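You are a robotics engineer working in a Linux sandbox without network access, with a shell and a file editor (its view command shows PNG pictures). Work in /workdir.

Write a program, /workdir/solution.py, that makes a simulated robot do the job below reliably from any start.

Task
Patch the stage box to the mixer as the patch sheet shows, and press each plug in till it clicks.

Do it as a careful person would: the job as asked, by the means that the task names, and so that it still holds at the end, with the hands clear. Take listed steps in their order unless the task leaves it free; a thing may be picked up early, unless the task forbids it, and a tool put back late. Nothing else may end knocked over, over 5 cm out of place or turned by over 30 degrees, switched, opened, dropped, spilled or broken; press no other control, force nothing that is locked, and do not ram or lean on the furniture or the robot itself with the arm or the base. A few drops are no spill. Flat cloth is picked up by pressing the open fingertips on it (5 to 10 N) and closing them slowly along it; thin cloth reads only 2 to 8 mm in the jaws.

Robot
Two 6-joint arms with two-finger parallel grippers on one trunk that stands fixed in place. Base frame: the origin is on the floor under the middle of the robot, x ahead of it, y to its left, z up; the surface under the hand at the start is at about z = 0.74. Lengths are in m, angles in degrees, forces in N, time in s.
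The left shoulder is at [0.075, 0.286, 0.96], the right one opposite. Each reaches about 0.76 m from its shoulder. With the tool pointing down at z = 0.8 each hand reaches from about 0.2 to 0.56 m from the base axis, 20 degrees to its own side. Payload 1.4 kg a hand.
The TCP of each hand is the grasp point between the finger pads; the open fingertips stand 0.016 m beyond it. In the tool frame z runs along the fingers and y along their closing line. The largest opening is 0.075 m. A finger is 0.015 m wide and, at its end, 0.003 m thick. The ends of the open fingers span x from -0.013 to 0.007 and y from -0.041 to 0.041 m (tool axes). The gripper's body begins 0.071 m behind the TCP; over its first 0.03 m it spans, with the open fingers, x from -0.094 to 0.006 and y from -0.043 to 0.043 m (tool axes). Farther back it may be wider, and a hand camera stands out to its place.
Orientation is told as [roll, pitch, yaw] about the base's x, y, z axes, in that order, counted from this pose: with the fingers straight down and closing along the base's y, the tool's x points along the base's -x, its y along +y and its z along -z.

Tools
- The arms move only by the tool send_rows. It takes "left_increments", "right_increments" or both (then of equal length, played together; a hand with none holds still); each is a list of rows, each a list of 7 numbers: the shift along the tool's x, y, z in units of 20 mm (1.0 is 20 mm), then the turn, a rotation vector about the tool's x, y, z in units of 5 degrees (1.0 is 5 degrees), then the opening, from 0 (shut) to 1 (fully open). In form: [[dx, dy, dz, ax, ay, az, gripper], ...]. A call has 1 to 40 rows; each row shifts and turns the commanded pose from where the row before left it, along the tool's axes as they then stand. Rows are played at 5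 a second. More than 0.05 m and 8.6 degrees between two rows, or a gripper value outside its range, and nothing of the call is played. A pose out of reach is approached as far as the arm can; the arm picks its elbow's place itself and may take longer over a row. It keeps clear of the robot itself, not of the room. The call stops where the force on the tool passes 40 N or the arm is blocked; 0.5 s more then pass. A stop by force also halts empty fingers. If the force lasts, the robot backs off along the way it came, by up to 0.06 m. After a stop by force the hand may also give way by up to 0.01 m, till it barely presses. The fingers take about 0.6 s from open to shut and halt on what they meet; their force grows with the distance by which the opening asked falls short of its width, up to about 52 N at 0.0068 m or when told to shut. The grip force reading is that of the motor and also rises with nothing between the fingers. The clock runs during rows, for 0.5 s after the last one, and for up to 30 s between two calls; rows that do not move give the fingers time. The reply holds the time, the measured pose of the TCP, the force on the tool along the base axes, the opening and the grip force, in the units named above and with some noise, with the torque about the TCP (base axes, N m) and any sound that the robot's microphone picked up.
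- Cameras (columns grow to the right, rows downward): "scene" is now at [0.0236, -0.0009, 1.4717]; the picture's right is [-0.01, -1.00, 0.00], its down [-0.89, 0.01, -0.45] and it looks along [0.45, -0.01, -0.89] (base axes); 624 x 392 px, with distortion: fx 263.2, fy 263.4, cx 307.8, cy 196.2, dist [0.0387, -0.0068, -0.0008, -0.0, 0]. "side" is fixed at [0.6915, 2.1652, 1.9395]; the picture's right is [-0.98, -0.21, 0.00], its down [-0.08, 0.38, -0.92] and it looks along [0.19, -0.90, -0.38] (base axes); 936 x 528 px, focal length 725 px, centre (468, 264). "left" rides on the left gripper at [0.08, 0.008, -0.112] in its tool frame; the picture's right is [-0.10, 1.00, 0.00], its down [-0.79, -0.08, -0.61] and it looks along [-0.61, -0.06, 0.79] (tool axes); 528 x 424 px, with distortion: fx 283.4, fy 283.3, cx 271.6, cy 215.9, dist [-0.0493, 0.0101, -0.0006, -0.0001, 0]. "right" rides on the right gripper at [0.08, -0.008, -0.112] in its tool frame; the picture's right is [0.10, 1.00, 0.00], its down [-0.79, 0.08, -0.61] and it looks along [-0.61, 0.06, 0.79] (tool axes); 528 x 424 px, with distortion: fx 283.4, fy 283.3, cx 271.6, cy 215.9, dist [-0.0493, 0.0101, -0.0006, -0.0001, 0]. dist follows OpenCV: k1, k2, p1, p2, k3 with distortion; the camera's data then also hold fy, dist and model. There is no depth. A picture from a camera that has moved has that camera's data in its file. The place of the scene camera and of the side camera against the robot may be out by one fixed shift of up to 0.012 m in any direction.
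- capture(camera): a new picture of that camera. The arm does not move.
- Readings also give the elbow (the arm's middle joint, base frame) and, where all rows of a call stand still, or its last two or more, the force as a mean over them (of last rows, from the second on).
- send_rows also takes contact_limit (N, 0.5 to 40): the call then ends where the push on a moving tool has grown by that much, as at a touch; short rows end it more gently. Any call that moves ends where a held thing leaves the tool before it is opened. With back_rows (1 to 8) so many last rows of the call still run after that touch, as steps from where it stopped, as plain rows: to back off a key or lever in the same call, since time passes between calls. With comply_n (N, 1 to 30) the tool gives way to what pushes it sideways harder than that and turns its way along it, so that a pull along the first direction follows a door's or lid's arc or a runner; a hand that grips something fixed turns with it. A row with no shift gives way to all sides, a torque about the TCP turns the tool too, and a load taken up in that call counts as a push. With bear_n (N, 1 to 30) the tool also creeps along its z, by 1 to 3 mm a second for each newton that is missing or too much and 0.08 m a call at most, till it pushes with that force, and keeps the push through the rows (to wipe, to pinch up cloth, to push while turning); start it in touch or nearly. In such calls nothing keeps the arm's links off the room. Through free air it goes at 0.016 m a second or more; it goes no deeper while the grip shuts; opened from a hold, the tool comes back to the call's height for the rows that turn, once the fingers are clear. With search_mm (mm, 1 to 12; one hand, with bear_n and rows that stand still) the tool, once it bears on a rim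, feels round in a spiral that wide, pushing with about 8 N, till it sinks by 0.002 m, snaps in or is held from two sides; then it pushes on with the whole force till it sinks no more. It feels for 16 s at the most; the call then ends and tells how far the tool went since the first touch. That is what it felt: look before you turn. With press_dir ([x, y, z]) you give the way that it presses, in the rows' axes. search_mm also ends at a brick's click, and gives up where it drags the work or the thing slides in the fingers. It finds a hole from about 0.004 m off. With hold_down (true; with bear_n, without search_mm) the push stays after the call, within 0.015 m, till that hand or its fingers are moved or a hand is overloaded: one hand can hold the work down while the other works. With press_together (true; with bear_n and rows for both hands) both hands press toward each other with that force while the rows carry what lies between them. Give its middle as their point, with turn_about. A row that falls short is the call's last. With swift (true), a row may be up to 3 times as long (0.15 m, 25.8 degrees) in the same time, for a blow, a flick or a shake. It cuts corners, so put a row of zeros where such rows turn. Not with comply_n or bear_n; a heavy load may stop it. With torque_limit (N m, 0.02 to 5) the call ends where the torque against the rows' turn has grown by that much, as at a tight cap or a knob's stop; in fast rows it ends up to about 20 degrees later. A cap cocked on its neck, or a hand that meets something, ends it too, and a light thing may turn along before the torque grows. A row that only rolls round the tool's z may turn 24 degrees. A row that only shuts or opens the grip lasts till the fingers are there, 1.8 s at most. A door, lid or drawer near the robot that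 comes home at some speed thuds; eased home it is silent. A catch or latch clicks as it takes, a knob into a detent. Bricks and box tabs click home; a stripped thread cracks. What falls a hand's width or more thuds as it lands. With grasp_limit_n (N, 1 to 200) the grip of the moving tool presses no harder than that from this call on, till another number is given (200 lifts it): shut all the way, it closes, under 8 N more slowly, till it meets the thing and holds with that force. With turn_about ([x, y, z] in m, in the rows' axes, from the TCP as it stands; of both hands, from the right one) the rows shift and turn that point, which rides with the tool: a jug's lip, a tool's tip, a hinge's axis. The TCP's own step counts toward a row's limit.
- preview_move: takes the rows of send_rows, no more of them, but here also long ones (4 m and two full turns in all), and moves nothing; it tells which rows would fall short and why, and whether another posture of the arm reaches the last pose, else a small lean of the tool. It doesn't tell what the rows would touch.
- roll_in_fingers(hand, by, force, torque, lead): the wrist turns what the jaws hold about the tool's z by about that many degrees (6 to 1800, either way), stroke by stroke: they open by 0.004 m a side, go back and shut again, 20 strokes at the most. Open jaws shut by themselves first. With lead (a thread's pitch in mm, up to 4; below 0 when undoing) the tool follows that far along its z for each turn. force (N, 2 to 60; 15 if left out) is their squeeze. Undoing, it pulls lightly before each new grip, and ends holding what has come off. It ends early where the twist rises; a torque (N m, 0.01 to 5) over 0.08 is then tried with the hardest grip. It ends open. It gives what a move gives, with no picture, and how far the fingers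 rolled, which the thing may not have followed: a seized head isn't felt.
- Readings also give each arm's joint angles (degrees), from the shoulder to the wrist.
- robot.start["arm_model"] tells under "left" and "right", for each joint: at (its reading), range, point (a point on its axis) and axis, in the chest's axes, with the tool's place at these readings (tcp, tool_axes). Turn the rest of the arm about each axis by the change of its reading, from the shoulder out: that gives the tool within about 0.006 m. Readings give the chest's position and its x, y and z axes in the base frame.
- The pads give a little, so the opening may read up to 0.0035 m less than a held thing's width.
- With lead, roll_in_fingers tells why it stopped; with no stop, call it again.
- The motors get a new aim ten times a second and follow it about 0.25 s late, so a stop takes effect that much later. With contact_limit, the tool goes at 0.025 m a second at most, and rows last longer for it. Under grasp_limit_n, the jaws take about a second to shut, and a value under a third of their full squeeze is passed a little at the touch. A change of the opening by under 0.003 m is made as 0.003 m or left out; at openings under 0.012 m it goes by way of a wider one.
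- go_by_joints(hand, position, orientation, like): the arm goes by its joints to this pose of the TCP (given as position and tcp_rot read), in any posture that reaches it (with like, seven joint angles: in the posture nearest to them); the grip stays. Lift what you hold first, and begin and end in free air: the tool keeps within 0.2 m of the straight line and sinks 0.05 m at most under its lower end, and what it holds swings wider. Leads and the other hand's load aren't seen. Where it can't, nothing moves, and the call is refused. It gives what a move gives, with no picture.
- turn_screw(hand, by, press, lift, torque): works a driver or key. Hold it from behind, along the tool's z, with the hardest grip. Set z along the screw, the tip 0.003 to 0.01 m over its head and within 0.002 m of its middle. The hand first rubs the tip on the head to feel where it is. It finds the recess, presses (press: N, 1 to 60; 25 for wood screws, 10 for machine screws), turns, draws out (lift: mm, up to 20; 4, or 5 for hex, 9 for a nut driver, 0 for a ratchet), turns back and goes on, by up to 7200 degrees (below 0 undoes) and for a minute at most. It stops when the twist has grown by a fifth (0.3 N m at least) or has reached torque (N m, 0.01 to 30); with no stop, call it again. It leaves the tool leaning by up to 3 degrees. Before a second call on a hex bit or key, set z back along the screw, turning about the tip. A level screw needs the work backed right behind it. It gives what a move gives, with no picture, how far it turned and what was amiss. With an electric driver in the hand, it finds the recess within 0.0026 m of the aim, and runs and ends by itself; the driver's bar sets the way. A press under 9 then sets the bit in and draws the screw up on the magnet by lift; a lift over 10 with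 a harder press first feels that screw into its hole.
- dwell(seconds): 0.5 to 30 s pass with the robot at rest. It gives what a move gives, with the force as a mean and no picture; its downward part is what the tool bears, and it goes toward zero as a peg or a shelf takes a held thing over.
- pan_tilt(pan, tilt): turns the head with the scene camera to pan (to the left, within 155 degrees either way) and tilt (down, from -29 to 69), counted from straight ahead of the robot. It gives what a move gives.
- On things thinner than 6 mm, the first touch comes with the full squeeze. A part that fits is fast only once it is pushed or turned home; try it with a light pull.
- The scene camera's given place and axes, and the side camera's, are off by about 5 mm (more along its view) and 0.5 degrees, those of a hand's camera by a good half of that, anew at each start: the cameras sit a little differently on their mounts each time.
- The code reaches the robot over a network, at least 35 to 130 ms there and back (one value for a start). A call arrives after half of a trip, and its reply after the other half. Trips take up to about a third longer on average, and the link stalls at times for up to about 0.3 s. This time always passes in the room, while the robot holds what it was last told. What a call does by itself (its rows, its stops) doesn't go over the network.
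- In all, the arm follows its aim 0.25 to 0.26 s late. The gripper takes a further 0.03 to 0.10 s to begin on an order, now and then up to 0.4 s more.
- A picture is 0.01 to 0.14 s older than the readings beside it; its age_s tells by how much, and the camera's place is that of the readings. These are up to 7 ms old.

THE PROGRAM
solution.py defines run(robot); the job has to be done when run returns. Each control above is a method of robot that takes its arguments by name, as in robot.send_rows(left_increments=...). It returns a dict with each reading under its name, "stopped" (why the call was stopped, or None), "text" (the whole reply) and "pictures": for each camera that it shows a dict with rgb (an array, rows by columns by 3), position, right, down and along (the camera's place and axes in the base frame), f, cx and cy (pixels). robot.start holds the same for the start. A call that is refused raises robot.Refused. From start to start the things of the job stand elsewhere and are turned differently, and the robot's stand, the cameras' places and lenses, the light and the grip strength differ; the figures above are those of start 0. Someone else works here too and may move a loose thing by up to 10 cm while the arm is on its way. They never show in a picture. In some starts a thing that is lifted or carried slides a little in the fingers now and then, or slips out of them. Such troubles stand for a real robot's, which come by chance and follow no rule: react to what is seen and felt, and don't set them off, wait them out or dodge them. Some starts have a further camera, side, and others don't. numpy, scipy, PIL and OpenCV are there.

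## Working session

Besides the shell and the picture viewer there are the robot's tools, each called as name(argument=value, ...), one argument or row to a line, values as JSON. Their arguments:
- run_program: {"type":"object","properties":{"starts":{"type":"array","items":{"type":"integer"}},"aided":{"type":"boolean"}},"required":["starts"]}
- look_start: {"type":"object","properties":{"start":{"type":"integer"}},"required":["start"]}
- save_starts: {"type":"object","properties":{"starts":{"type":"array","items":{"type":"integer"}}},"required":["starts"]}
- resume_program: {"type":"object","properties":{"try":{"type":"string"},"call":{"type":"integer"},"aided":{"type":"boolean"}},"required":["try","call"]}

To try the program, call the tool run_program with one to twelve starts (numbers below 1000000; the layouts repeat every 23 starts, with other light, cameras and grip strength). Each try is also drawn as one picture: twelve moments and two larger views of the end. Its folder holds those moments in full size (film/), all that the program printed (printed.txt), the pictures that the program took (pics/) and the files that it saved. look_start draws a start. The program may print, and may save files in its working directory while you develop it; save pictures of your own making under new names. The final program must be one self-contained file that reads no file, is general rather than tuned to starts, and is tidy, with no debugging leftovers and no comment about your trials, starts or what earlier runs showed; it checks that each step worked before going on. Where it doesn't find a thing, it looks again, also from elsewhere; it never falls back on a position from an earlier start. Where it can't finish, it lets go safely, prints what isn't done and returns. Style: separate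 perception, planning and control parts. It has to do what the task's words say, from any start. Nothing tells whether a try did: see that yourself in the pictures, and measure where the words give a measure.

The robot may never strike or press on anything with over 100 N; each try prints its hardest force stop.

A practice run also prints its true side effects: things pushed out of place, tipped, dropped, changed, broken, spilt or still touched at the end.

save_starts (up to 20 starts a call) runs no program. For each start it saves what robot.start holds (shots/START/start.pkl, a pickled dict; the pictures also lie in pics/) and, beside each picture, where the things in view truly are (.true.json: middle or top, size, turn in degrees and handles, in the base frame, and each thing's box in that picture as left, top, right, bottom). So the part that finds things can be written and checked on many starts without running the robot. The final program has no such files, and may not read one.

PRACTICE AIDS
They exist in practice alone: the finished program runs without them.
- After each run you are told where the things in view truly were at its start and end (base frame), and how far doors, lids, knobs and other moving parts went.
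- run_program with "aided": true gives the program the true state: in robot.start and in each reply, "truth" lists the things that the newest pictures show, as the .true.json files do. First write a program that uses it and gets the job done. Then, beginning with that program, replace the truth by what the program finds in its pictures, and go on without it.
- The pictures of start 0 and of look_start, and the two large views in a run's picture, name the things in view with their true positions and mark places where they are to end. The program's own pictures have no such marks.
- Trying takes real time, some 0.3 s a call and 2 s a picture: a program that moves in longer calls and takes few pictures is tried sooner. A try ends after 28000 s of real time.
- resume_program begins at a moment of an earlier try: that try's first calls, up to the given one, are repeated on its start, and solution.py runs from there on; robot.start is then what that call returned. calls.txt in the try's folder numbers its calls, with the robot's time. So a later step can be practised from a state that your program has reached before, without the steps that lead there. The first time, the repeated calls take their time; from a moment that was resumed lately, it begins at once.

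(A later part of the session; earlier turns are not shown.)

```bash
cd /workdir && wc -l src/* && cat src/80_job.py | head -420
```

```text
    40 src/00_head.py
   137 src/10_geometry.py
    65 src/12_gripper.py
   248 src/20_picture.py
   123 src/30_panels.py
   314 src/35_plugs.py
    74 src/40_sheet.py
    84 src/50_calibration.py
   253 src/60_space.py
   358 src/65_grasps.py
   152 src/70_control.py
   745 src/80_job.py
  2593 total
# ======================================================================================================================
# The job
# ======================================================================================================================

CALIBRATION_VIEWS = [(0.26, (0, -5, 0)), (0.21, (-20, -30, -25)), (0.22, (15, 10, -70)), (0.22, (-15, 5, 35)),
                     (0.2, (10, -40, 10))]
INSPECTION_VIEWS = [(hand, orientation) for orientation in ((0, -25, -50), (0, -22, -15), (0, -12, -80)) for hand in HANDS]
END_ON, STEEP, RAISED = 22 * DEG, 0.62, 2.5 * MM
SOCKET_TRIES = [(0, None), (0, 14 * MM * Y), (1.5 * MM, -14 * MM * Y), (-1.5 * MM, 17 * MM * X), (3 * MM, -18 * MM * X),
                (-3 * MM, None)]


def odds_near(points, hint, spread):
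    return (1 + (np.linalg.norm((points - hint)[:, :2], axis=1) / spread) ** 2) ** -2.0


class Plug:
    """One end of a lead: its socket, its last known pose, and the odds of its stripe being on each side of that pose."""

    def __init__(self, colour, kind, socket_name):
        self.colour, self.kind, self.panel = colour, kind, PANEL_OF[kind]
        self.index = SOCKET_NAMES[self.panel].index(socket_name)
        self.pose, self.odds, self.partner = None, np.ones(len(SIDES)), None
        self.setbacks, self.hold_ups, self.failed_grasps, self.failed_meetings = 0, 0, [], []

    def __str__(self):
        return f"{self.colour} {self.kind} plug"

    def socket(self, calibration):
        return socket_pose(calibration.panel(self.panel), self.index)

    def middle(self):
        return apply(self.pose, 22 * MM * Z)

    def mismatch(self, fit):
        """Below 0 where a fit of the lead's colour looks like this end rather than the other."""
        looks = np.nan_to_num(fit.front - SILVER) * (10 if self.kind == "female" else -10)
        near = self.pose is not None and np.linalg.norm(fit.pose[:3, 3] - self.pose[:3, 3]) < 0.015
        return max(looks, -1.5) - 0.7 * near + 2 * (1 - fit.share)

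    def note(self, fit, picture, afresh=False):
        """Takes in a fit, rolled to where the stripe most likely is after all that has been seen of it."""
        odds = stripe_evidence(picture, fit, self.colour)
        if not afresh:
            odds *= np.roll(self.odds, round(step_between(fit.pose, unrolled(fit.pose, self.pose))[5] / SIDES[1]))
        best = (np.exp(3 * np.cos(SIDES - SIDES[:, None])) @ odds).argmax()
        if fit.with_stripe and np.cos(SIDES[best]) > 0.8:
            best = 0
        self.pose, self.odds = fit.pose @ frame(turn(SIDES[best] * Z)), np.maximum(np.roll(odds, -best) / odds.max(), 0.002)


class Job:
    """Carries out the patch, one plug after the other."""

    def __init__(self, robot):
        self.calibration = Calibration()
        self.arms = Arms(robot, self.calibration)
        self.room = Room(self.calibration)
        self.plugs, self.random = [], np.random.default_rng(0)
        self.hand = self.held = self.held_in_sight = self.leash = self.picked_at = None
        self.panel_fits, self.checked_panels = [], set()

    # ---- getting about

    def posture(self, hand):
        return Posture(hand, self.arms.joints(hand), self.arms.opening(hand), self.held if hand == self.hand else None)

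    def travel(self, hand, joints, opening=None, stride=3):
        """Goes to joint angles by a free way; the fingers are set first. An empty hand works free of a cord that has
        hooked on."""
        if np.abs(joints - self.arms.joints(hand)).max() < 1.5 * DEG and opening is None:
            return
        if opening is not None:
            self.arms.grip(hand, opening)
        for _ in range(6):
            if self.arms.travel(hand, self.route(hand, joints), stride):
                return
            if hand == self.hand:
                break
            self.give_way(hand)
            stride = 1
        raise HeldUp(hand)

    def route(self, hand, joints):
        load = (self.held, self.leash) if hand == self.hand else ()
        return plan_route(self.room, hand, self.arms.joints(hand), joints, self.arms.opening(hand), self.posture(OTHER[hand]), *load)

    def give_way(self, hand):
        joints = plan_giving_way(self.room, hand, self.arms.tool(hand), self.arms.lags[hand], self.posture(OTHER[hand]), self.random)
        with suppress(Trouble):
            self.arms.travel(hand, self.route(hand, joints), 1)

    def travel_to(self, hand, pose, opening=None):
        joints, margin = solve_joints(hand, pose)
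        if margin < 0.5 * DEG:
            raise Trouble(f"the {hand} hand cannot reach its place")
        self.travel(hand, joints, opening)

    def park(self, hand):
        self.travel(hand, PARKING[hand])

    def view(self, hand, target, distance, orientation, opening=None):
        """A picture of a point, with the tool about at an orientation that is given as for the left hand."""
        self.park(OTHER[hand])
        rotation = tool_rotation(*np.multiply(orientation, (SIDE[hand], 1, SIDE[hand])))
        self.travel(hand, plan_view(self.room, hand, np.asarray(target), distance, rotation, self.posture(OTHER[hand])), opening)
        return self.arms.picture(hand)

    def look_down(self, target, distance, wobble=0.0, slant=0.0):
        """A picture from above, by the nearer hand or by the one that holds a plug."""
        hand = self.hand or HANDS[int(target[1] < self.mixer_row()[1] / 2)]
        out = target - arm_base(hand)
        orientation = (0, 8 - slant, SIDE[hand] * np.arctan2(out[1], out[0]) / DEG) + self.random.normal(0, wobble, 3) * (1, 1, 2)
        return self.view(hand, target, distance, orientation, None if self.hand else FULL_OPENING)

    def places(self):
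        """Points on the table and on the panels at which a plug might lie."""
        points = box_corners(np.arange(0.17, 0.7, 0.02), np.arange(-0.75, 0.75, 0.04), [0])
        points[:, 2] = self.room.ground(points) + PLUG_RADIUS
        return points[(self.room.sheet.gap(points) > 0) & (self.room.gap_to_panels(points) > 0.5 * PLUG_RADIUS)]

    def sweep(self, points, odds, count, wobble=0.0):
        """Yields pictures that cover more and more of some points, the likeliest first. What lies by a panel is easily
        overlooked."""
        nearness = np.exp(-((points[:, None] - points) ** 2 @ (1, 1, 4)) / 0.07 ** 2)
        plainness = np.where(self.room.gap_to_panels(points) > 0.05, 0.98, 0.75)
        for _ in range(count):
            aim = (nearness @ odds).argmax()
            odds = odds * (1 - 0.6 * nearness[aim])
            try:
                picture = self.look_down(points[aim], 0.3, wobble)
            except Trouble:
                continue
            yield picture
            eye = picture.pose[:3, 3]
            seen = [picture.shows(points + 0.03 * way) for way in (X, -X, Y, -Y)] + [
                unit(eye - points)[:, 2] > STEEP, ~self.room.behind_panels(points, eye), ~picture.under_cords(points)]
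            odds = odds * (1 - plainness * np.all(seen, 0))

    # ---- the panels

    def mixer_row(self):
        """The middle of the mixer's sockets, as far as it is known yet."""
        for name, behind in zip(PANELS, (0, 0.12)):
            if name in self.calibration.place_of:
                return apply(self.calibration.panel(name), -behind * X)
        return np.array([0.4, -0.05, NOMINAL_TABLE + PANEL_HEIGHT])

    def note_panel(self, picture, name, fit, leeway):
        """Takes in a panel's fit. If that is off by more than the leeway, the panel has been moved."""
        moved = name not in self.calibration.place_of or separation(self.calibration.panel(name), fit.pose)[0] > leeway
        self.calibration.add_sight(picture.hand, picture.read, picture.pose, name, fit, moved)

    def sight_panels(self, picture, leeway):
        """Looks for the panels anywhere in a picture."""
        fits = {name: find_panel(picture, name, self.calibration.table() + PANEL_HEIGHT) for name in PANELS}
        for name in filter(fits.get, PANELS):
            self.note_panel(picture, name, fits[name], leeway)
        if any(fits.values()):
            self.calibration.solve()

    def calibrate(self):
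        """Shows the panels to each hand's camera from several sides."""
        for hand in HANDS:
            pictures = []
            for distance, orientation in CALIBRATION_VIEWS * 3:
                lost = len(pictures) > 0 and len(self.calibration.sights[hand]) < len(pictures)
                target = self.mixer_row() + (0.02, 0.02 * SIDE[hand], 0) + lost * self.random.uniform(-1, 1, 3) * (0.06, 0.15, 0)
                try:
                    pictures.append(self.view(hand, target, distance + 0.05 * lost, orientation, FULL_OPENING))
                except Trouble:
                    continue
                self.sight_panels(pictures[-1], 0.045 if len(self.calibration.sights[hand]) < 5 else 0.02)
                if len(self.calibration.place_of) == len(PANELS):
                    self.room.keep_off_sheet()
                    if len(pictures) >= len(CALIBRATION_VIEWS) and len(self.calibration.sights[hand]) >= 6:
                        break
            else:
                raise Trouble(f"the {hand} hand's camera does not find the mixer and the stage box")
            self.calibration.mount_fits[hand] = fit_mount(hand, pictures)
            self.calibration.solve()

    def find_panel_again(self, name):
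        """Looks ever farther round for a panel that may have been moved."""
        for wobble in (0, 8, 12, 16, 20, 20):
            target = apply(self.calibration.panel(name), -0.02 * X) + self.random.normal(0, wobble, 3) * (2 * MM, 6 * MM, 0)
            with suppress(Trouble):
                picture = self.look_down(target, 0.25 + 2 * MM * wobble, wobble)
                fit = find_panel(picture, name, self.calibration.table() + PANEL_HEIGHT, 48 * DEG)
                if fit and self.room.admits_panel(fit.pose):
                    self.note_panel(picture, name, fit, 3 * MM)
                    self.calibration.solve()
                    return self.checked_panels.add(name)

    def panels_in_place(self, picture):
        """Checks the panels that a picture shows enough of, and looks for any that is not where it was."""
        for name in PANELS:
            fit = fit_panel(picture, name, self.calibration.panel(name), 5 * MM, 2 * DEG)
            steep = unit(picture.pose[:3, 3] - fit.pose[:3, 3])[2] > 0.5
            if steep and fit.expected > 60 and (fit.share < 0.35 or separation(self.calibration.panel(name), fit.pose)[0] > 0.012):
                self.find_panel_again(name)

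    # ---- the sheet

    def read_sheet(self):
        """Looks at the sheet till each of its cells has read the same twice, and lists the plugs that it calls for."""
        readings = {(row, column): [] for row in range(len(ROW_X)) for column in COLUMN_Y}
        target, sheet = apply(self.calibration.panel("stage box"), (0.2, 0, 0.07)), None
        for number in range(16):
            wobble = self.random.normal(0, min(number / 3, 1), 3)
            try:
                picture = self.view(HANDS[(number + 1) % 2], target + wobble * (0, 0.03 if sheet is not None else 0.1, 0.02),
                                    0.38, (0, -46, 0) + 6 * wobble, FULL_OPENING)
            except Trouble:
                continue
            pose = find_sheet(picture, self.calibration.table())
            if pose is None:
                continue
            sheet = pose
            self.room.keep_off_sheet(sheet)
            for cell, texts in readings.items():
                texts += filter(None, [read_cell(picture, sheet, *cell)])
            unsure = unsure_cells(readings)
            if not unsure:
                break
            target = apply(sheet, np.mean([(ROW_X[row], 0.6 * COLUMN_Y[column], 0) for row, column in unsure], 0))
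        else:
            raise Trouble("the patch sheet cannot be read")
        for row in range(len(ROW_X)):
            ends = [Plug(readings[row, "lead"][-1], kind, readings[row, PANEL_OF[kind]][-1]) for kind in KINDS]
            ends[0].partner, ends[1].partner = ends[::-1]
            self.plugs += ends

    # ---- finding plugs

    def loose_plugs(self):
        return [plug for plug in self.plugs if plug not in self.room.seated]

    def scan(self, picture, colours, near=None):
        """Notes the loose plugs of some colours that a picture shows (within 0.15 of a point), and returns them."""
        found, table = [], self.calibration.table()

        def worth_trying(spot):
            return (-picture.rays([spot])[0, 2] > STEEP and all(picture.off_ray(spot, band) > 0.015 for band in seated)
                    and (near is None or picture.off_ray(spot, near) < 0.15))

        for colour in colours:
            seated = [apply(plug.socket(self.calibration), AT_BAND[:3, 3]) for plug in self.room.seated if plug.colour == colour]
            ends = [plug for plug in self.loose_plugs() if plug.colour == colour]
            least_score = 2.3 if any(end.setbacks for end in ends) else 2.8
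            fits = find_plugs(picture, colour, None if ends[1:] else ends[0].kind, table, worth_trying, least_score) if ends else []
            for plug, fit in sorted(((plug, fit) for plug in ends for fit in fits), key=lambda pair: pair[0].mismatch(pair[1])):
                if plug not in found and fit in fits and (plug.mismatch(fit) < 0 or len(ends) == 1):
                    plug.note(fit, picture, afresh=True)
                    found.append(plug)
                    fits.remove(fit)
        return found

    def survey(self):
        points, beside_mixer = self.places(), apply(self.calibration.panel("mixer"), [(-0.07, y, 0) for y in (-0.29, 0.26, 0.4)])
        for picture in self.sweep(points, np.max([odds_near(points, hint, 0.15) for hint in beside_mixer], 0), 8):
            self.scan(picture, {plug.colour for plug in self.plugs if plug.pose is None})
            if all(plug.pose is not None for plug in self.plugs):
                break

    def look_closely(self, plug):
        """Looks where a plug is thought to lie, and at what lies round it. Returns whether it is there."""
        target = plug.middle()
        target[2] = min(target[2], self.room.ground(target) + 0.03)
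        try:
            picture = self.look_down(target, 0.22, min(6 * plug.setbacks, 15), 35 * (abs(plug.pose[2, 2]) > 0.8))
        except Trouble:
            return False
        found = self.scan(picture, HUES, target)
        if plug not in found:
            fit = fit_plug(picture, plug.colour, plug.kind, plug.pose, springs(0.012, 10 * DEG, AT_BAND))
            if fit.good() and fit.count > 30 and fit.score > 2:
                plug.note(fit, picture, afresh=True)
                found.append(plug)
        self.panels_in_place(picture)
        return plug in found and np.linalg.norm(plug.middle() - target) < 0.06

    def look_into_sockets(self, plugs):
        """Looks at plugs of one panel from side after side, till each is surely home in its socket. Returns how far above
        home each that is there stands."""
        name, sights, unsure = plugs[0].panel, {}, plugs
        for hand, orientation in INSPECTION_VIEWS:
            target = np.mean([apply(plug.socket(self.calibration), 0.015 * Z) for plug in unsure], 0)
            try:
                picture = self.view(hand, target, 0.22, orientation, FULL_OPENING)
            except Trouble:
                continue
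            panel = fit_panel(picture, name, self.calibration.panel(name), 5 * MM, 0.7 * DEG)
            if panel.share < 0.4:
                self.find_panel_again(name)
                continue
            for plug in unsure:
                home = socket_pose(panel.pose, plug.index) @ shift(z=NOSE_LENGTH[plug.kind] - HOME_DEPTH[plug.kind])
                sight = sight_in_socket(picture, plug.colour, plug.kind, home)
                if sight is not None:
                    sights[plug], plug.pose = sights.get(plug, []) + [sight], sight.pose
            unsure = [plug for plug in unsure if plug not in sights or np.dot(height_in_socket(sights[plug]), (1, 2)) > RAISED]
            if not unsure:
                break
        return {plug: height_in_socket(sights[plug])[0] for plug in sights}

    def locate(self, plug):
        """Ends with the plug's pose known from a close look."""
        if plug.pose is not None and separation(plug.pose, plug.socket(self.calibration))[0] < 0.04:
            height = self.look_into_sockets([plug]).get(plug, np.inf)
            self.room.seated += [plug] * int(height < RAISED)
            if height < np.inf:
                return
        for _ in range(2):
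            before = plug.pose
            if before is not None and self.look_closely(plug):
                return
            if plug.pose is before:
                break
        points, hints = self.places(), [end.middle() for end in (plug, plug.partner) if end.pose is not None] + [self.mixer_row()]
        odds = odds_near(points, hints[0], 0.1) + 0.02 + 0.15 * (np.abs(self.room.gap_to_panels(points - 0.02 * Z) - 0.03) < 0.03)
        if plug.partner in self.room.seated:
            odds *= np.clip((CORD_LENGTH + 0.08 - np.linalg.norm(points - plug.partner.middle(), axis=1)) / 0.2, 0, 1)
        for picture in self.sweep(points, odds, 10, min(5 * plug.setbacks, 12)):
            if plug in self.scan(picture, [plug.colour]) and self.look_closely(plug):
                return
        raise Trouble(f"the {plug} is nowhere to be seen")

    def refit(self, plug, picture, shifts, turns, about=AT_BAND, at_socket=False):
        """Follows a plug into a new picture; returns its pose with the roll it had, or None if it is not seen. At its
        socket its nose need not show, but its stripe has to."""
        before, at_socket = plug.pose, at_socket or stands_in(plug.pose, plug.socket(self.calibration))
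        if abs(unit(picture.pose[:3, 3] - plug.middle()) @ before[:3, 2]) > np.cos(END_ON):
            return before
        fit = fit_plug(picture, plug.colour, plug.kind, before, springs(shifts, turns, about), not at_socket)
        if not fit.good() or at_socket and not fit.with_stripe:
            return None
        plug.note(fit, picture)
        return unrolled(fit.pose, before)

    # ---- handling a plug

    def trailed(self, plug, point):
        """Where a plug's tail will be once the other end of its cord has been taken to a point."""
        tail = apply(plug.pose, TAIL * Z)
        slack = np.sqrt(max((CORD_LENGTH - 0.06) ** 2 - (point[2] - tail[2]) ** 2, 0.01))
        way = (point - tail) * (1, 1, 0)
        return tail + unit(way) * max(np.linalg.norm(way) - slack, 0)

    def planner(self, plug):
        partner, socket = plug.partner, plug.socket(self.calibration)
        if partner in self.room.seated:
            point, spare = apply(partner.socket(self.calibration), TAIL * Z), 0.09 + 0.015 * min(plug.setbacks, 4)
        else:
            point, spare = self.trailed(plug if partner.pose is None else partner, apply(socket, (TAIL + 0.03) * Z)), 0.05
        self.leash = Leash(point, CORD_LENGTH - spare)
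        return GraspPlanner(self.room, socket, self.leash, plug.setbacks, plug.failed_meetings)

    def neighbours(self, *plugs):
        others = [other for other in self.loose_plugs() if other not in plugs and other.pose is not None]
        return np.array([apply(other.pose, PLUG_SPINE) for other in others]).reshape(-1, 3)

    def check_grip(self, plug):
        if not self.arms.holds_plug(self.hand):
            raise Trouble(f"the {plug} is not in the {self.hand} hand")

    def study_grasp(self, plug, at_socket=False):
        """Sees how the plug sits in the hand that holds it, and returns the picture. Behind a cord it is not taken to
        have slipped far."""
        self.check_grip(plug)
        picture = self.arms.picture(self.hand)
        plug.pose = picture.tool @ inverse(self.held)
        across = unit(self.held[:3, 1] * (1, 1, 0))
        pinch = frame(np.c_[np.cross(across, Z), across, Z], self.held[2, 3] * Z)
        hidden = at_socket and picture.under_cords(apply(plug.pose, PLUG_SPINE[1:]), plug.colour).any()
        for give in (0.8,) if hidden else (2.5, 7):
            seen = self.refit(plug, picture, (give * MM, MM, give * MM), (2 * DEG, 2.4 * give * DEG, 10 * DEG), pinch, at_socket)
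            if seen is not None:
                break
        self.held, self.held_in_sight = inverse(plug.pose) @ picture.tool, seen is not None
        return picture

    def close_in(self, plug, hand, pose, grasp, tolerance):
        """From the backed-off pose, takes the open fingers round a plug, looking once more on the way, and shuts them."""
        self.arms.settle(hand, pose @ grasp @ shift(z=-22 * MM), 2 * MM, tries=2)
        seen = self.refit(plug, self.arms.picture(hand), 2 * MM, (2 * DEG, 2 * DEG, 10 * DEG))
        if seen is None:
            raise Trouble(f"the {plug} is no longer before the {hand} hand")
        self.arms.settle(hand, unrolled(seen, pose) @ grasp, tolerance, tries=3)
        self.arms.grip(hand, 0)

    def let_go(self, hand):
        if hand == self.hand:
            self.hand = self.held = None
        shut_on = self.arms.opening(hand) if self.arms.grips[hand] == 0 else 0
        self.arms.grip(hand, max(self.arms.grips[hand], np.clip(shut_on + 13 * MM, LEAVING_OPENING, FULL_OPENING)))
        self.arms.move(hand, self.arms.tool(hand) @ shift(z=-BACK_OFF))

    def pull_aside(self, plug, hand, way):
        """Lifts a plug by its pinched cord and lays it down again, nose first, a level shift away."""
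        start, tail = self.arms.tool(hand), unit(plug.pose[:3, 2] * (1, 1, 0))
        down = way + (self.calibration.table() + PLUG_RADIUS + 5 * MM - apply(plug.pose, TAIL * Z)[2]) * Z
        high = (self.calibration.table() + 0.13 - start[2, 3]) * Z
        for offset in (high, high + way - 0.05 * tail, down + 0.06 * Z - 0.05 * tail, down):
            self.arms.move(hand, frame(position=offset) @ start)
        plug.pose = frame(position=down) @ plug.pose
        self.let_go(hand)

    def stretch(self, plug, way, **options):
        """Shifts the held plug as far along a way as a seated other end lets it. Returns whether it got there."""
        tool, shares = self.arms.tool(self.hand), np.linspace(1, 0, 21)
        tails = apply(tool @ inverse(self.held), TAIL * Z) + shares[:, None] * way
        free = (np.linalg.norm(tails - self.leash.point, axis=1) < self.leash.length) | (plug.partner not in self.room.seated)
        return self.arms.move(self.hand, frame(position=(shares * free).max() * way) @ tool, stride=2, **options)

    def tug(self, plug):
        """Draws the held plug outward, harder than usual, to free a cord that is caught under a panel's edge."""
        mixer = self.calibration.panel("mixer")
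        now, picked = apply(inverse(mixer), np.array([self.arms.tool(self.hand)[:3, 3], self.picked_at]))
        goal = np.array([picked[0] - 0.05, np.sign(picked[1]) * max(0.3, abs(picked[1]) + 0.05), max(now[2], 0.01)])
```

```bash
cd /workdir && sed -n 420,900p src/80_job.py
```

```text
        goal = np.array([picked[0] - 0.05, np.sign(picked[1]) * max(0.3, abs(picked[1]) + 0.05), max(now[2], 0.01)])
        self.stretch(plug, mixer[:3, :3] @ (goal - now), leeway=0.06)

    def free_cord(self, plug):
        """Tries in turn to lift the held plug's cord off what it has caught on, to tug it free, and to turn the hand
        out of a cord."""
        plug.hold_ups += 1
        toward_catch = 0.06 * unit(self.arms.lags[self.hand][0]) * (1, 1, 0)
        self.park(OTHER[self.hand])
        rise = self.calibration.table() + 0.33 - self.arms.tool(self.hand)[2, 3]
        if plug.hold_ups % 3 == 1:
            self.stretch(plug, toward_catch + rise * Z, leeway=0.025)
        elif plug.hold_ups % 3 == 2:
            self.tug(plug)
        else:
            self.give_way(self.hand)

    def pick(self, plug):
        self.locate(plug)
        if plug in self.room.seated:
            return
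        planner, neighbours = self.planner(plug), self.neighbours(plug)
        options = planner.picks(plug.pose, neighbours, plug.failed_grasps)
        if not options:
            raise Trouble(f"no hand can take the {plug} where it lies")
        _, hand, grasp, opening = options[0]
        self.park(OTHER[hand])
        self.travel_to(hand, plug.pose @ grasp @ shift(z=-BACK_OFF), opening)
        plug.failed_grasps.append(grasp)
        pose = self.refit(plug, self.arms.picture(hand), 4 * MM, (4 * DEG, 4 * DEG, 15 * DEG))
        if pose is None:
            raise Trouble(f"the {plug} is no longer where it was")
        self.close_in(plug, hand, pose, grasp, 1.2 * MM)
        if holds_cord(grasp):
            return self.pull_aside(plug, hand, planner.way_aside(plug.pose, neighbours))
        self.hand, self.held, self.picked_at = hand, inverse(plug.pose) @ self.arms.tool(hand), plug.middle()
        self.check_grip(plug)
        if not stands_in(pose, planner.socket) and not self.arms.move(hand, shift(z=0.06) @ self.arms.tool(hand)):
            self.tug(plug)
        self.study_grasp(plug)
        plug.failed_grasps.clear()
        if not stands_in(pose, planner.socket) and self.may_be_entwined(plug):
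            self.lift_clear(plug, planner)

    def may_be_entwined(self, plug):
        """Whether a lead that is not begun lies on the same side as the loose end of one that is."""
        return plug.partner not in self.room.seated and any(
            end.partner in self.room.seated and self.off_mixer(end) * self.off_mixer(plug) > 0 for end in self.loose_plugs())

    def lift_clear(self, plug, planner):
        """Lifts a whole lead off the table, so that no cord lies on it any more, and lays its other end down again."""
        landing = planner.landing_place(np.sign(self.off_mixer(plug)), self.neighbours(plug, plug.partner))
        for joints in planner.hoist(self.hand, self.held, plug.pose, landing):
            self.travel(self.hand, joints)
            plug.partner.pose, plug.pose = landing, self.arms.tool(self.hand) @ inverse(self.held)

    def put_down(self, plug):
        hand = self.hand
        now = self.arms.tool(hand) @ inverse(self.held)
        pose = self.planner(plug).resting_place(hand, self.held, now, self.neighbours(plug))
        self.travel_to(hand, shift(z=0.03) @ pose @ self.held)
        self.arms.move(hand, pose @ self.held)
        plug.pose = pose
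        self.let_go(hand)

    def hand_over(self, plug, planner):
        giver, taker, near = self.hand, OTHER[self.hand], None
        for _ in range(4):
            grasp, near = planner.next_hand_over(giver, self.held, near)
            plug.failed_meetings = planner.failed_meetings + [near]
            self.park(taker)
            self.travel_to(giver, near @ self.held)
            self.study_grasp(plug)
            self.travel_to(taker, unrolled(plug.pose, near) @ grasp @ shift(z=-BACK_OFF), TAKING_OPENING)
            pose = self.refit(plug, self.arms.picture(taker), 5 * MM, (3 * DEG, 3 * DEG, 15 * DEG))
            if pose is None:
                raise Trouble(f"the {taker} hand does not see the {plug}")
            self.held, pose = inverse(plug.pose) @ pose @ self.held, unrolled(pose, near)
            roll = inverse(pose) @ plug.pose
            if planner.cost_to_go(taker, inverse(roll) @ grasp) < planner.cost_to_go(taker, grasp) + 0.8:
                break
            near = near @ roll
        self.close_in(plug, taker, pose, grasp, 1.2 * MM)
        if not self.arms.holds_plug(taker):
            raise Trouble(f"the {taker} hand missed the {plug}")
        self.hand, self.held = taker, inverse(plug.pose) @ self.arms.tool(taker)
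        plug.failed_meetings.pop()
        self.let_go(giver)
        self.travel(giver, PARKING[giver], stride=2)
        self.study_grasp(plug)

    # ---- plugging in

    def sight_socket(self, plug):
        """Sees the held plug and its socket in one picture. Returns the socket's pose and where the nose's tip is in it.
        While cords hide the panel for a few pictures, its last good fit stands in."""
        picture = self.study_grasp(plug, at_socket=True)
        tip, panel = apply(plug.pose, -NOSE_LENGTH[plug.kind] * Z), self.calibration.panel(plug.panel)
        fit = fit_panel(picture, plug.panel, panel, 3.5 * MM, 0.7 * DEG)
        if fit.share < 0.8 and stands_in(plug.pose, socket_pose(panel, plug.index)):
            under_tip = frame(position=tip + 2 * MM * Z - socket_pose(panel, plug.index)[:3, 3]) @ panel
            fit = max(fit, fit_panel(picture, plug.panel, under_tip, 3.5 * MM, 1.5 * DEG), key=lambda fit: fit.merit)
        self.panel_fits.append(fit)
        checked = plug.panel in self.checked_panels
        good = [fit for fit in self.panel_fits[-5:] if fit.share > (0.3 if checked else 0.45) and fit.count > 25]
        if not good or not checked and len(self.panel_fits) == 1 and off_by_a_socket(picture, plug.panel, fit):
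            raise PanelMoved(f"the {plug.panel} is not where it was")
        socket = socket_pose(good[-1].pose, plug.index)
        return socket, apply(inverse(socket), tip)

    def hover(self, plug, socket, height):
        back, nose = inverse(self.held), NOSE_LENGTH[plug.kind]
        if separation(socket, self.arms.tool(self.hand) @ back)[1] > 25 * DEG:
            raise Trouble(f"the {plug} has turned in the fingers")
        self.arms.settle(self.hand, socket @ shift(z=nose + height) @ self.held, 0.7 * MM, apply(back, -nose * Z), back[:3, 2], 7)

    def line_up(self, plug, aside, detour):
        """Brings the nose just over its socket, or a little aside. By a detour it comes in low, to push away a cord that
        lies there. Returns the pose of the place that it is over."""
        self.hover(plug, self.sight_socket(plug)[0], 8 * MM)
        socket = self.sight_socket(plug)[0]
        for height in () if detour is None else (8 * MM, 2 * MM):
            self.arms.move(self.hand, socket @ shift(*detour) @ shift(z=NOSE_LENGTH[plug.kind] + height) @ self.held, 0.3)
        for _ in range(3):
            self.hover(plug, socket @ shift(*aside), 2.3 * MM)
            socket, tip = self.sight_socket(plug)
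            if np.linalg.norm(tip[:2] - aside) < 1.3 * MM:
                break
        return socket @ shift(*aside)

    def press(self, plug, socket, held, depth, force):
        """Presses the plug along its socket. Returns whether the hand has stayed over it, as far as the arm's give allows."""
        nose = NOSE_LENGTH[plug.kind]
        pose, tip = socket @ shift(z=nose - depth) @ held, apply(inverse(held), -nose * Z)
        self.arms.push(self.hand, self.room.pushing_aim(self.hand, pose, tip, -force * Z)[0])
        astray = step_between(socket, self.arms.tool(self.hand) @ inverse(held))
        return np.linalg.norm(astray[:2]) < (5 + 0.35 * force) * MM and np.linalg.norm(astray[3:]) < (6 + 0.15 * force) * DEG

    def drive_home(self, plug, socket, held):
        """Presses ever harder on a plug whose nose has entered, till it clicks. Returns whether it is home."""
        nose = NOSE_LENGTH[plug.kind]
        for _ in range(3):
            for force in range(10, 41, 4):
                if self.arms.clicked or not self.press(plug, socket, held, nose, force):
                    break
            self.arms.relax(self.hand)
            self.press(plug, socket, held, nose, 0)
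            if self.arms.clicked:
                return True
            (socket, tip), held = self.sight_socket(plug), self.held
            if force > 30 and self.held_in_sight and np.linalg.norm(tip + (HOME_DEPTH[plug.kind] + MM) * Z) < 3 * MM:
                return True
            if tip[2] > -4 * MM or np.linalg.norm(tip[:2]) > 5 * MM:
                break
        return False

    def try_socket(self, plug, aside, detour):
        """Feels with light presses whether the nose enters, and if so drives it home. Returns whether it is home."""
        socket = self.line_up(plug, aside, detour)
        nose, held, depths = NOSE_LENGTH[plug.kind], self.held, []
        self.arms.move(self.hand, socket @ shift(z=nose - 1.5 * MM) @ held, 0.1)
        for force in (3, 8):
            self.press(plug, socket, held, 2 * MM, force)
            depths += [] if self.arms.clicked else [-self.sight_socket(plug)[1][2]]
        if self.arms.clicked or depths[1] > np.clip(depths[0] + 0.8 * MM, 0.5 * MM, 2.5 * MM):
            if self.drive_home(plug, socket, held):
                return True
        self.press(plug, socket, held, 0, 0)
        self.arms.move(self.hand, socket @ shift(z=nose + 0.01) @ held, 0.3)
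        return False

    def find_way_in(self, plug, planner):
        self.park(OTHER[self.hand])
        self.travel(self.hand, planner.upright_place(self.hand, self.held, plug.pose))
        self.study_grasp(plug)
        if planner.insertion_cost(self.hand, self.held) == np.inf:
            raise Trouble(f"the {plug} has turned in the fingers")
        self.travel_to(self.hand, plug.socket(self.calibration) @ shift(z=NOSE_LENGTH[plug.kind] + 0.02) @ self.held)
        if not any(self.try_socket(plug, aside * unit(self.held[:2, 2]), detour) for aside, detour in SOCKET_TRIES):
            raise Trouble(f"the {plug} does not go in")

    def insert(self, plug, planner):
        hand, socket = self.hand, plug.socket(self.calibration)
        self.arms.clicked, self.panel_fits = False, []
        try:
            if not (stands_in(plug.pose, socket) and self.drive_home(plug, self.sight_socket(plug)[0], self.held)):
                self.find_way_in(plug, planner)
        except Trouble as trouble:
            tool = self.arms.tool(hand)
            if self.arms.holds_plug(hand) and separation(tool @ inverse(self.held), socket)[0] < 0.03:
                self.arms.move(hand, shift(z=0.03) @ tool, 0.3)
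            if isinstance(trouble, PanelMoved):
                self.find_panel_again(plug.panel)
            raise
        self.room.seated.append(plug)
        self.checked_panels.clear()
        if plug.partner.pose is not None and plug.partner not in self.room.seated:
            plug.partner.pose = frame(position=self.leash.point - apply(plug.partner.pose, TAIL * Z)) @ plug.partner.pose
        self.let_go(hand)
        self.travel(hand, PARKING[hand], stride=1)

    # ---- the whole job

    def advance(self, plug):
        """Takes the next step toward a plug's socket."""
        if self.hand is None:
            return self.pick(plug)
        planner = self.planner(plug)
        cost_to_go = planner.cost_to_go(self.hand, self.held)
        if stands_in(plug.pose, planner.socket) or planner.insertion_cost(self.hand, self.held) < max(3.5, cost_to_go + 0.5):
            return self.insert(plug, planner)
        if cost_to_go < np.inf:
            return self.hand_over(plug, planner)
        self.put_down(plug)

    def recover(self, plug, trouble):
        """Draws back each hand that does not hold the plug, and frees the plug's cord if that has caught."""
        if self.hand is not None:
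            plug.pose = self.arms.tool(self.hand) @ inverse(self.held)
        for hand in HANDS:
            if hand != self.hand or not self.arms.holds_plug(hand):
                if self.arms.grips[hand] < FULL_OPENING and np.abs(self.arms.joints(hand) - PARKING[hand]).max() > 3 * DEG:
                    self.let_go(hand)
                    with suppress(Trouble):
                        self.travel(hand, PARKING[hand], stride=1)
        if isinstance(trouble, HeldUp) and trouble.hand == self.hand:
            with suppress(Trouble):
                self.free_cord(plug)

    def patch(self, plug):
        """Works on a plug till it is in, or till it lies on the table after some setbacks."""
        limit, in_hand = plug.setbacks + 3, 0
        for steps in range(40):
            if plug in self.room.seated or self.hand is None and (plug.setbacks >= limit or steps >= 12):
                return
            try:
                in_hand = 0 if self.hand is None else in_hand
                if self.hand and (in_hand % 4 == 3 or steps >= 16):
                    self.put_down(plug)
                else:
                    self.advance(plug)
            except Trouble as trouble:
                print(f"{plug}: {trouble}")
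                plug.setbacks, in_hand = plug.setbacks + 1, in_hand + 1
                self.recover(plug, trouble)
        raise Trouble(f"the {plug} can be neither plugged in nor put down")

    def off_mixer(self, plug):
        """How far to the left of the mixer's middle a plug's lead lies, as far as that is known."""
        ends = [end.middle() for end in (plug, plug.partner) if end.pose is not None and end not in self.room.seated]
        return apply(inverse(self.calibration.panel("mixer")), np.mean(ends, 0))[1] if ends else 0

    def crosses_row(self, female):
        """Whether a stage box plug's cord lies along most of the box for as long as its other end is loose."""
        return np.sign(self.off_mixer(female)) * SOCKET_Y[female.index] < -0.03

    def awkwardness(self, plug):
        """The sort key for what to do next. The stage box is filled first, while no plug stands before it and no slack
        lies on it, and no cord is drawn over a lead that is not begun. The mixer ends follow from the topmost cord down;
        only a cord that lies along the box is taken off it at once."""
        if plug.kind == "male":
            begun = plug.partner in self.room.seated
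            stage, rest = 0 if begun and self.crosses_row(plug.partner) else 2, [-self.room.seated.index(plug.partner) if begun else 1]
        else:
            others = [other for other in self.loose_plugs() if other.kind == "female" and other is not plug]
            in_the_way = sum(0 < self.off_mixer(other) * self.off_mixer(plug) < self.off_mixer(plug) ** 2 for other in others)
            under_slack = sum((other.index - plug.index) * (other.index - plug.partner.index) <= 0 for other in others)
            stage, rest = 1, [plug.pose is None, in_the_way, self.crosses_row(plug) * (1 + under_slack)]
        return plug.setbacks // 6, stage, plug.setbacks // 3, *rest

    def patch_all(self):
        for _ in range(6 * len(self.plugs)):
            waiting = [plug for plug in self.loose_plugs() if plug.setbacks < 12]
            if waiting:
                self.patch(min(waiting, key=self.awkwardness))
            if self.arms.popped:
                self.inspect()

    def inspect(self):
        """Looks at all plugs that were put in. Those that stand raised count as loose again, and so do those that are
        not to be seen after a plug was heard to pop out. Returns whether all are still home."""
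        unseen, self.arms.popped, amiss = np.inf if self.arms.popped else 0, False, []
        for name in PANELS:
            plugs = [plug for plug in self.room.seated if plug.panel == name]
            heights = self.look_into_sockets(plugs) if plugs else {}
            amiss += [plug for plug in plugs if heights.get(plug, unseen) > RAISED]
        for plug in amiss:
            print(f"{plug}: not home in its socket")
            self.room.seated.remove(plug)
        return not amiss

    def work(self):
        self.calibrate()
        self.read_sheet()
        self.survey()
        for _ in range(3):
            self.patch_all()
            if self.inspect():
                break

    def withdraw(self):
        """Lets go, low over the table, of what a hand may still hold, and takes both hands out of the way."""
        if self.hand is not None:
            tool = self.arms.tool(self.hand)
            drop = max(tool[2, 3] - self.room.ground(tool[:3, 3]) - 0.04, 0)
            self.arms.move(self.hand, shift(z=-drop) @ tool, contact_limit=15)
            self.let_go(self.hand)
        for hand in HANDS * 2:
            try:
                self.park(hand)
            except Trouble:
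                self.arms.move(hand, shift(z=0.05) @ self.arms.tool(hand))


def run(robot):
    job = Job(robot)
    for step in (job.work, job.withdraw):
        try:
            step()
        except Trouble as trouble:
            print(f"Given up: {trouble}")
    undone = [f"the {plug} is not in {plug.panel} socket {SOCKET_NAMES[plug.panel][plug.index]}" for plug in job.loose_plugs()]
    if undone or not job.plugs:
        print("Not done:", "; ".join(undone) or "no lead is patched")
    else:
        print("All leads are patched as the sheet shows.")
```

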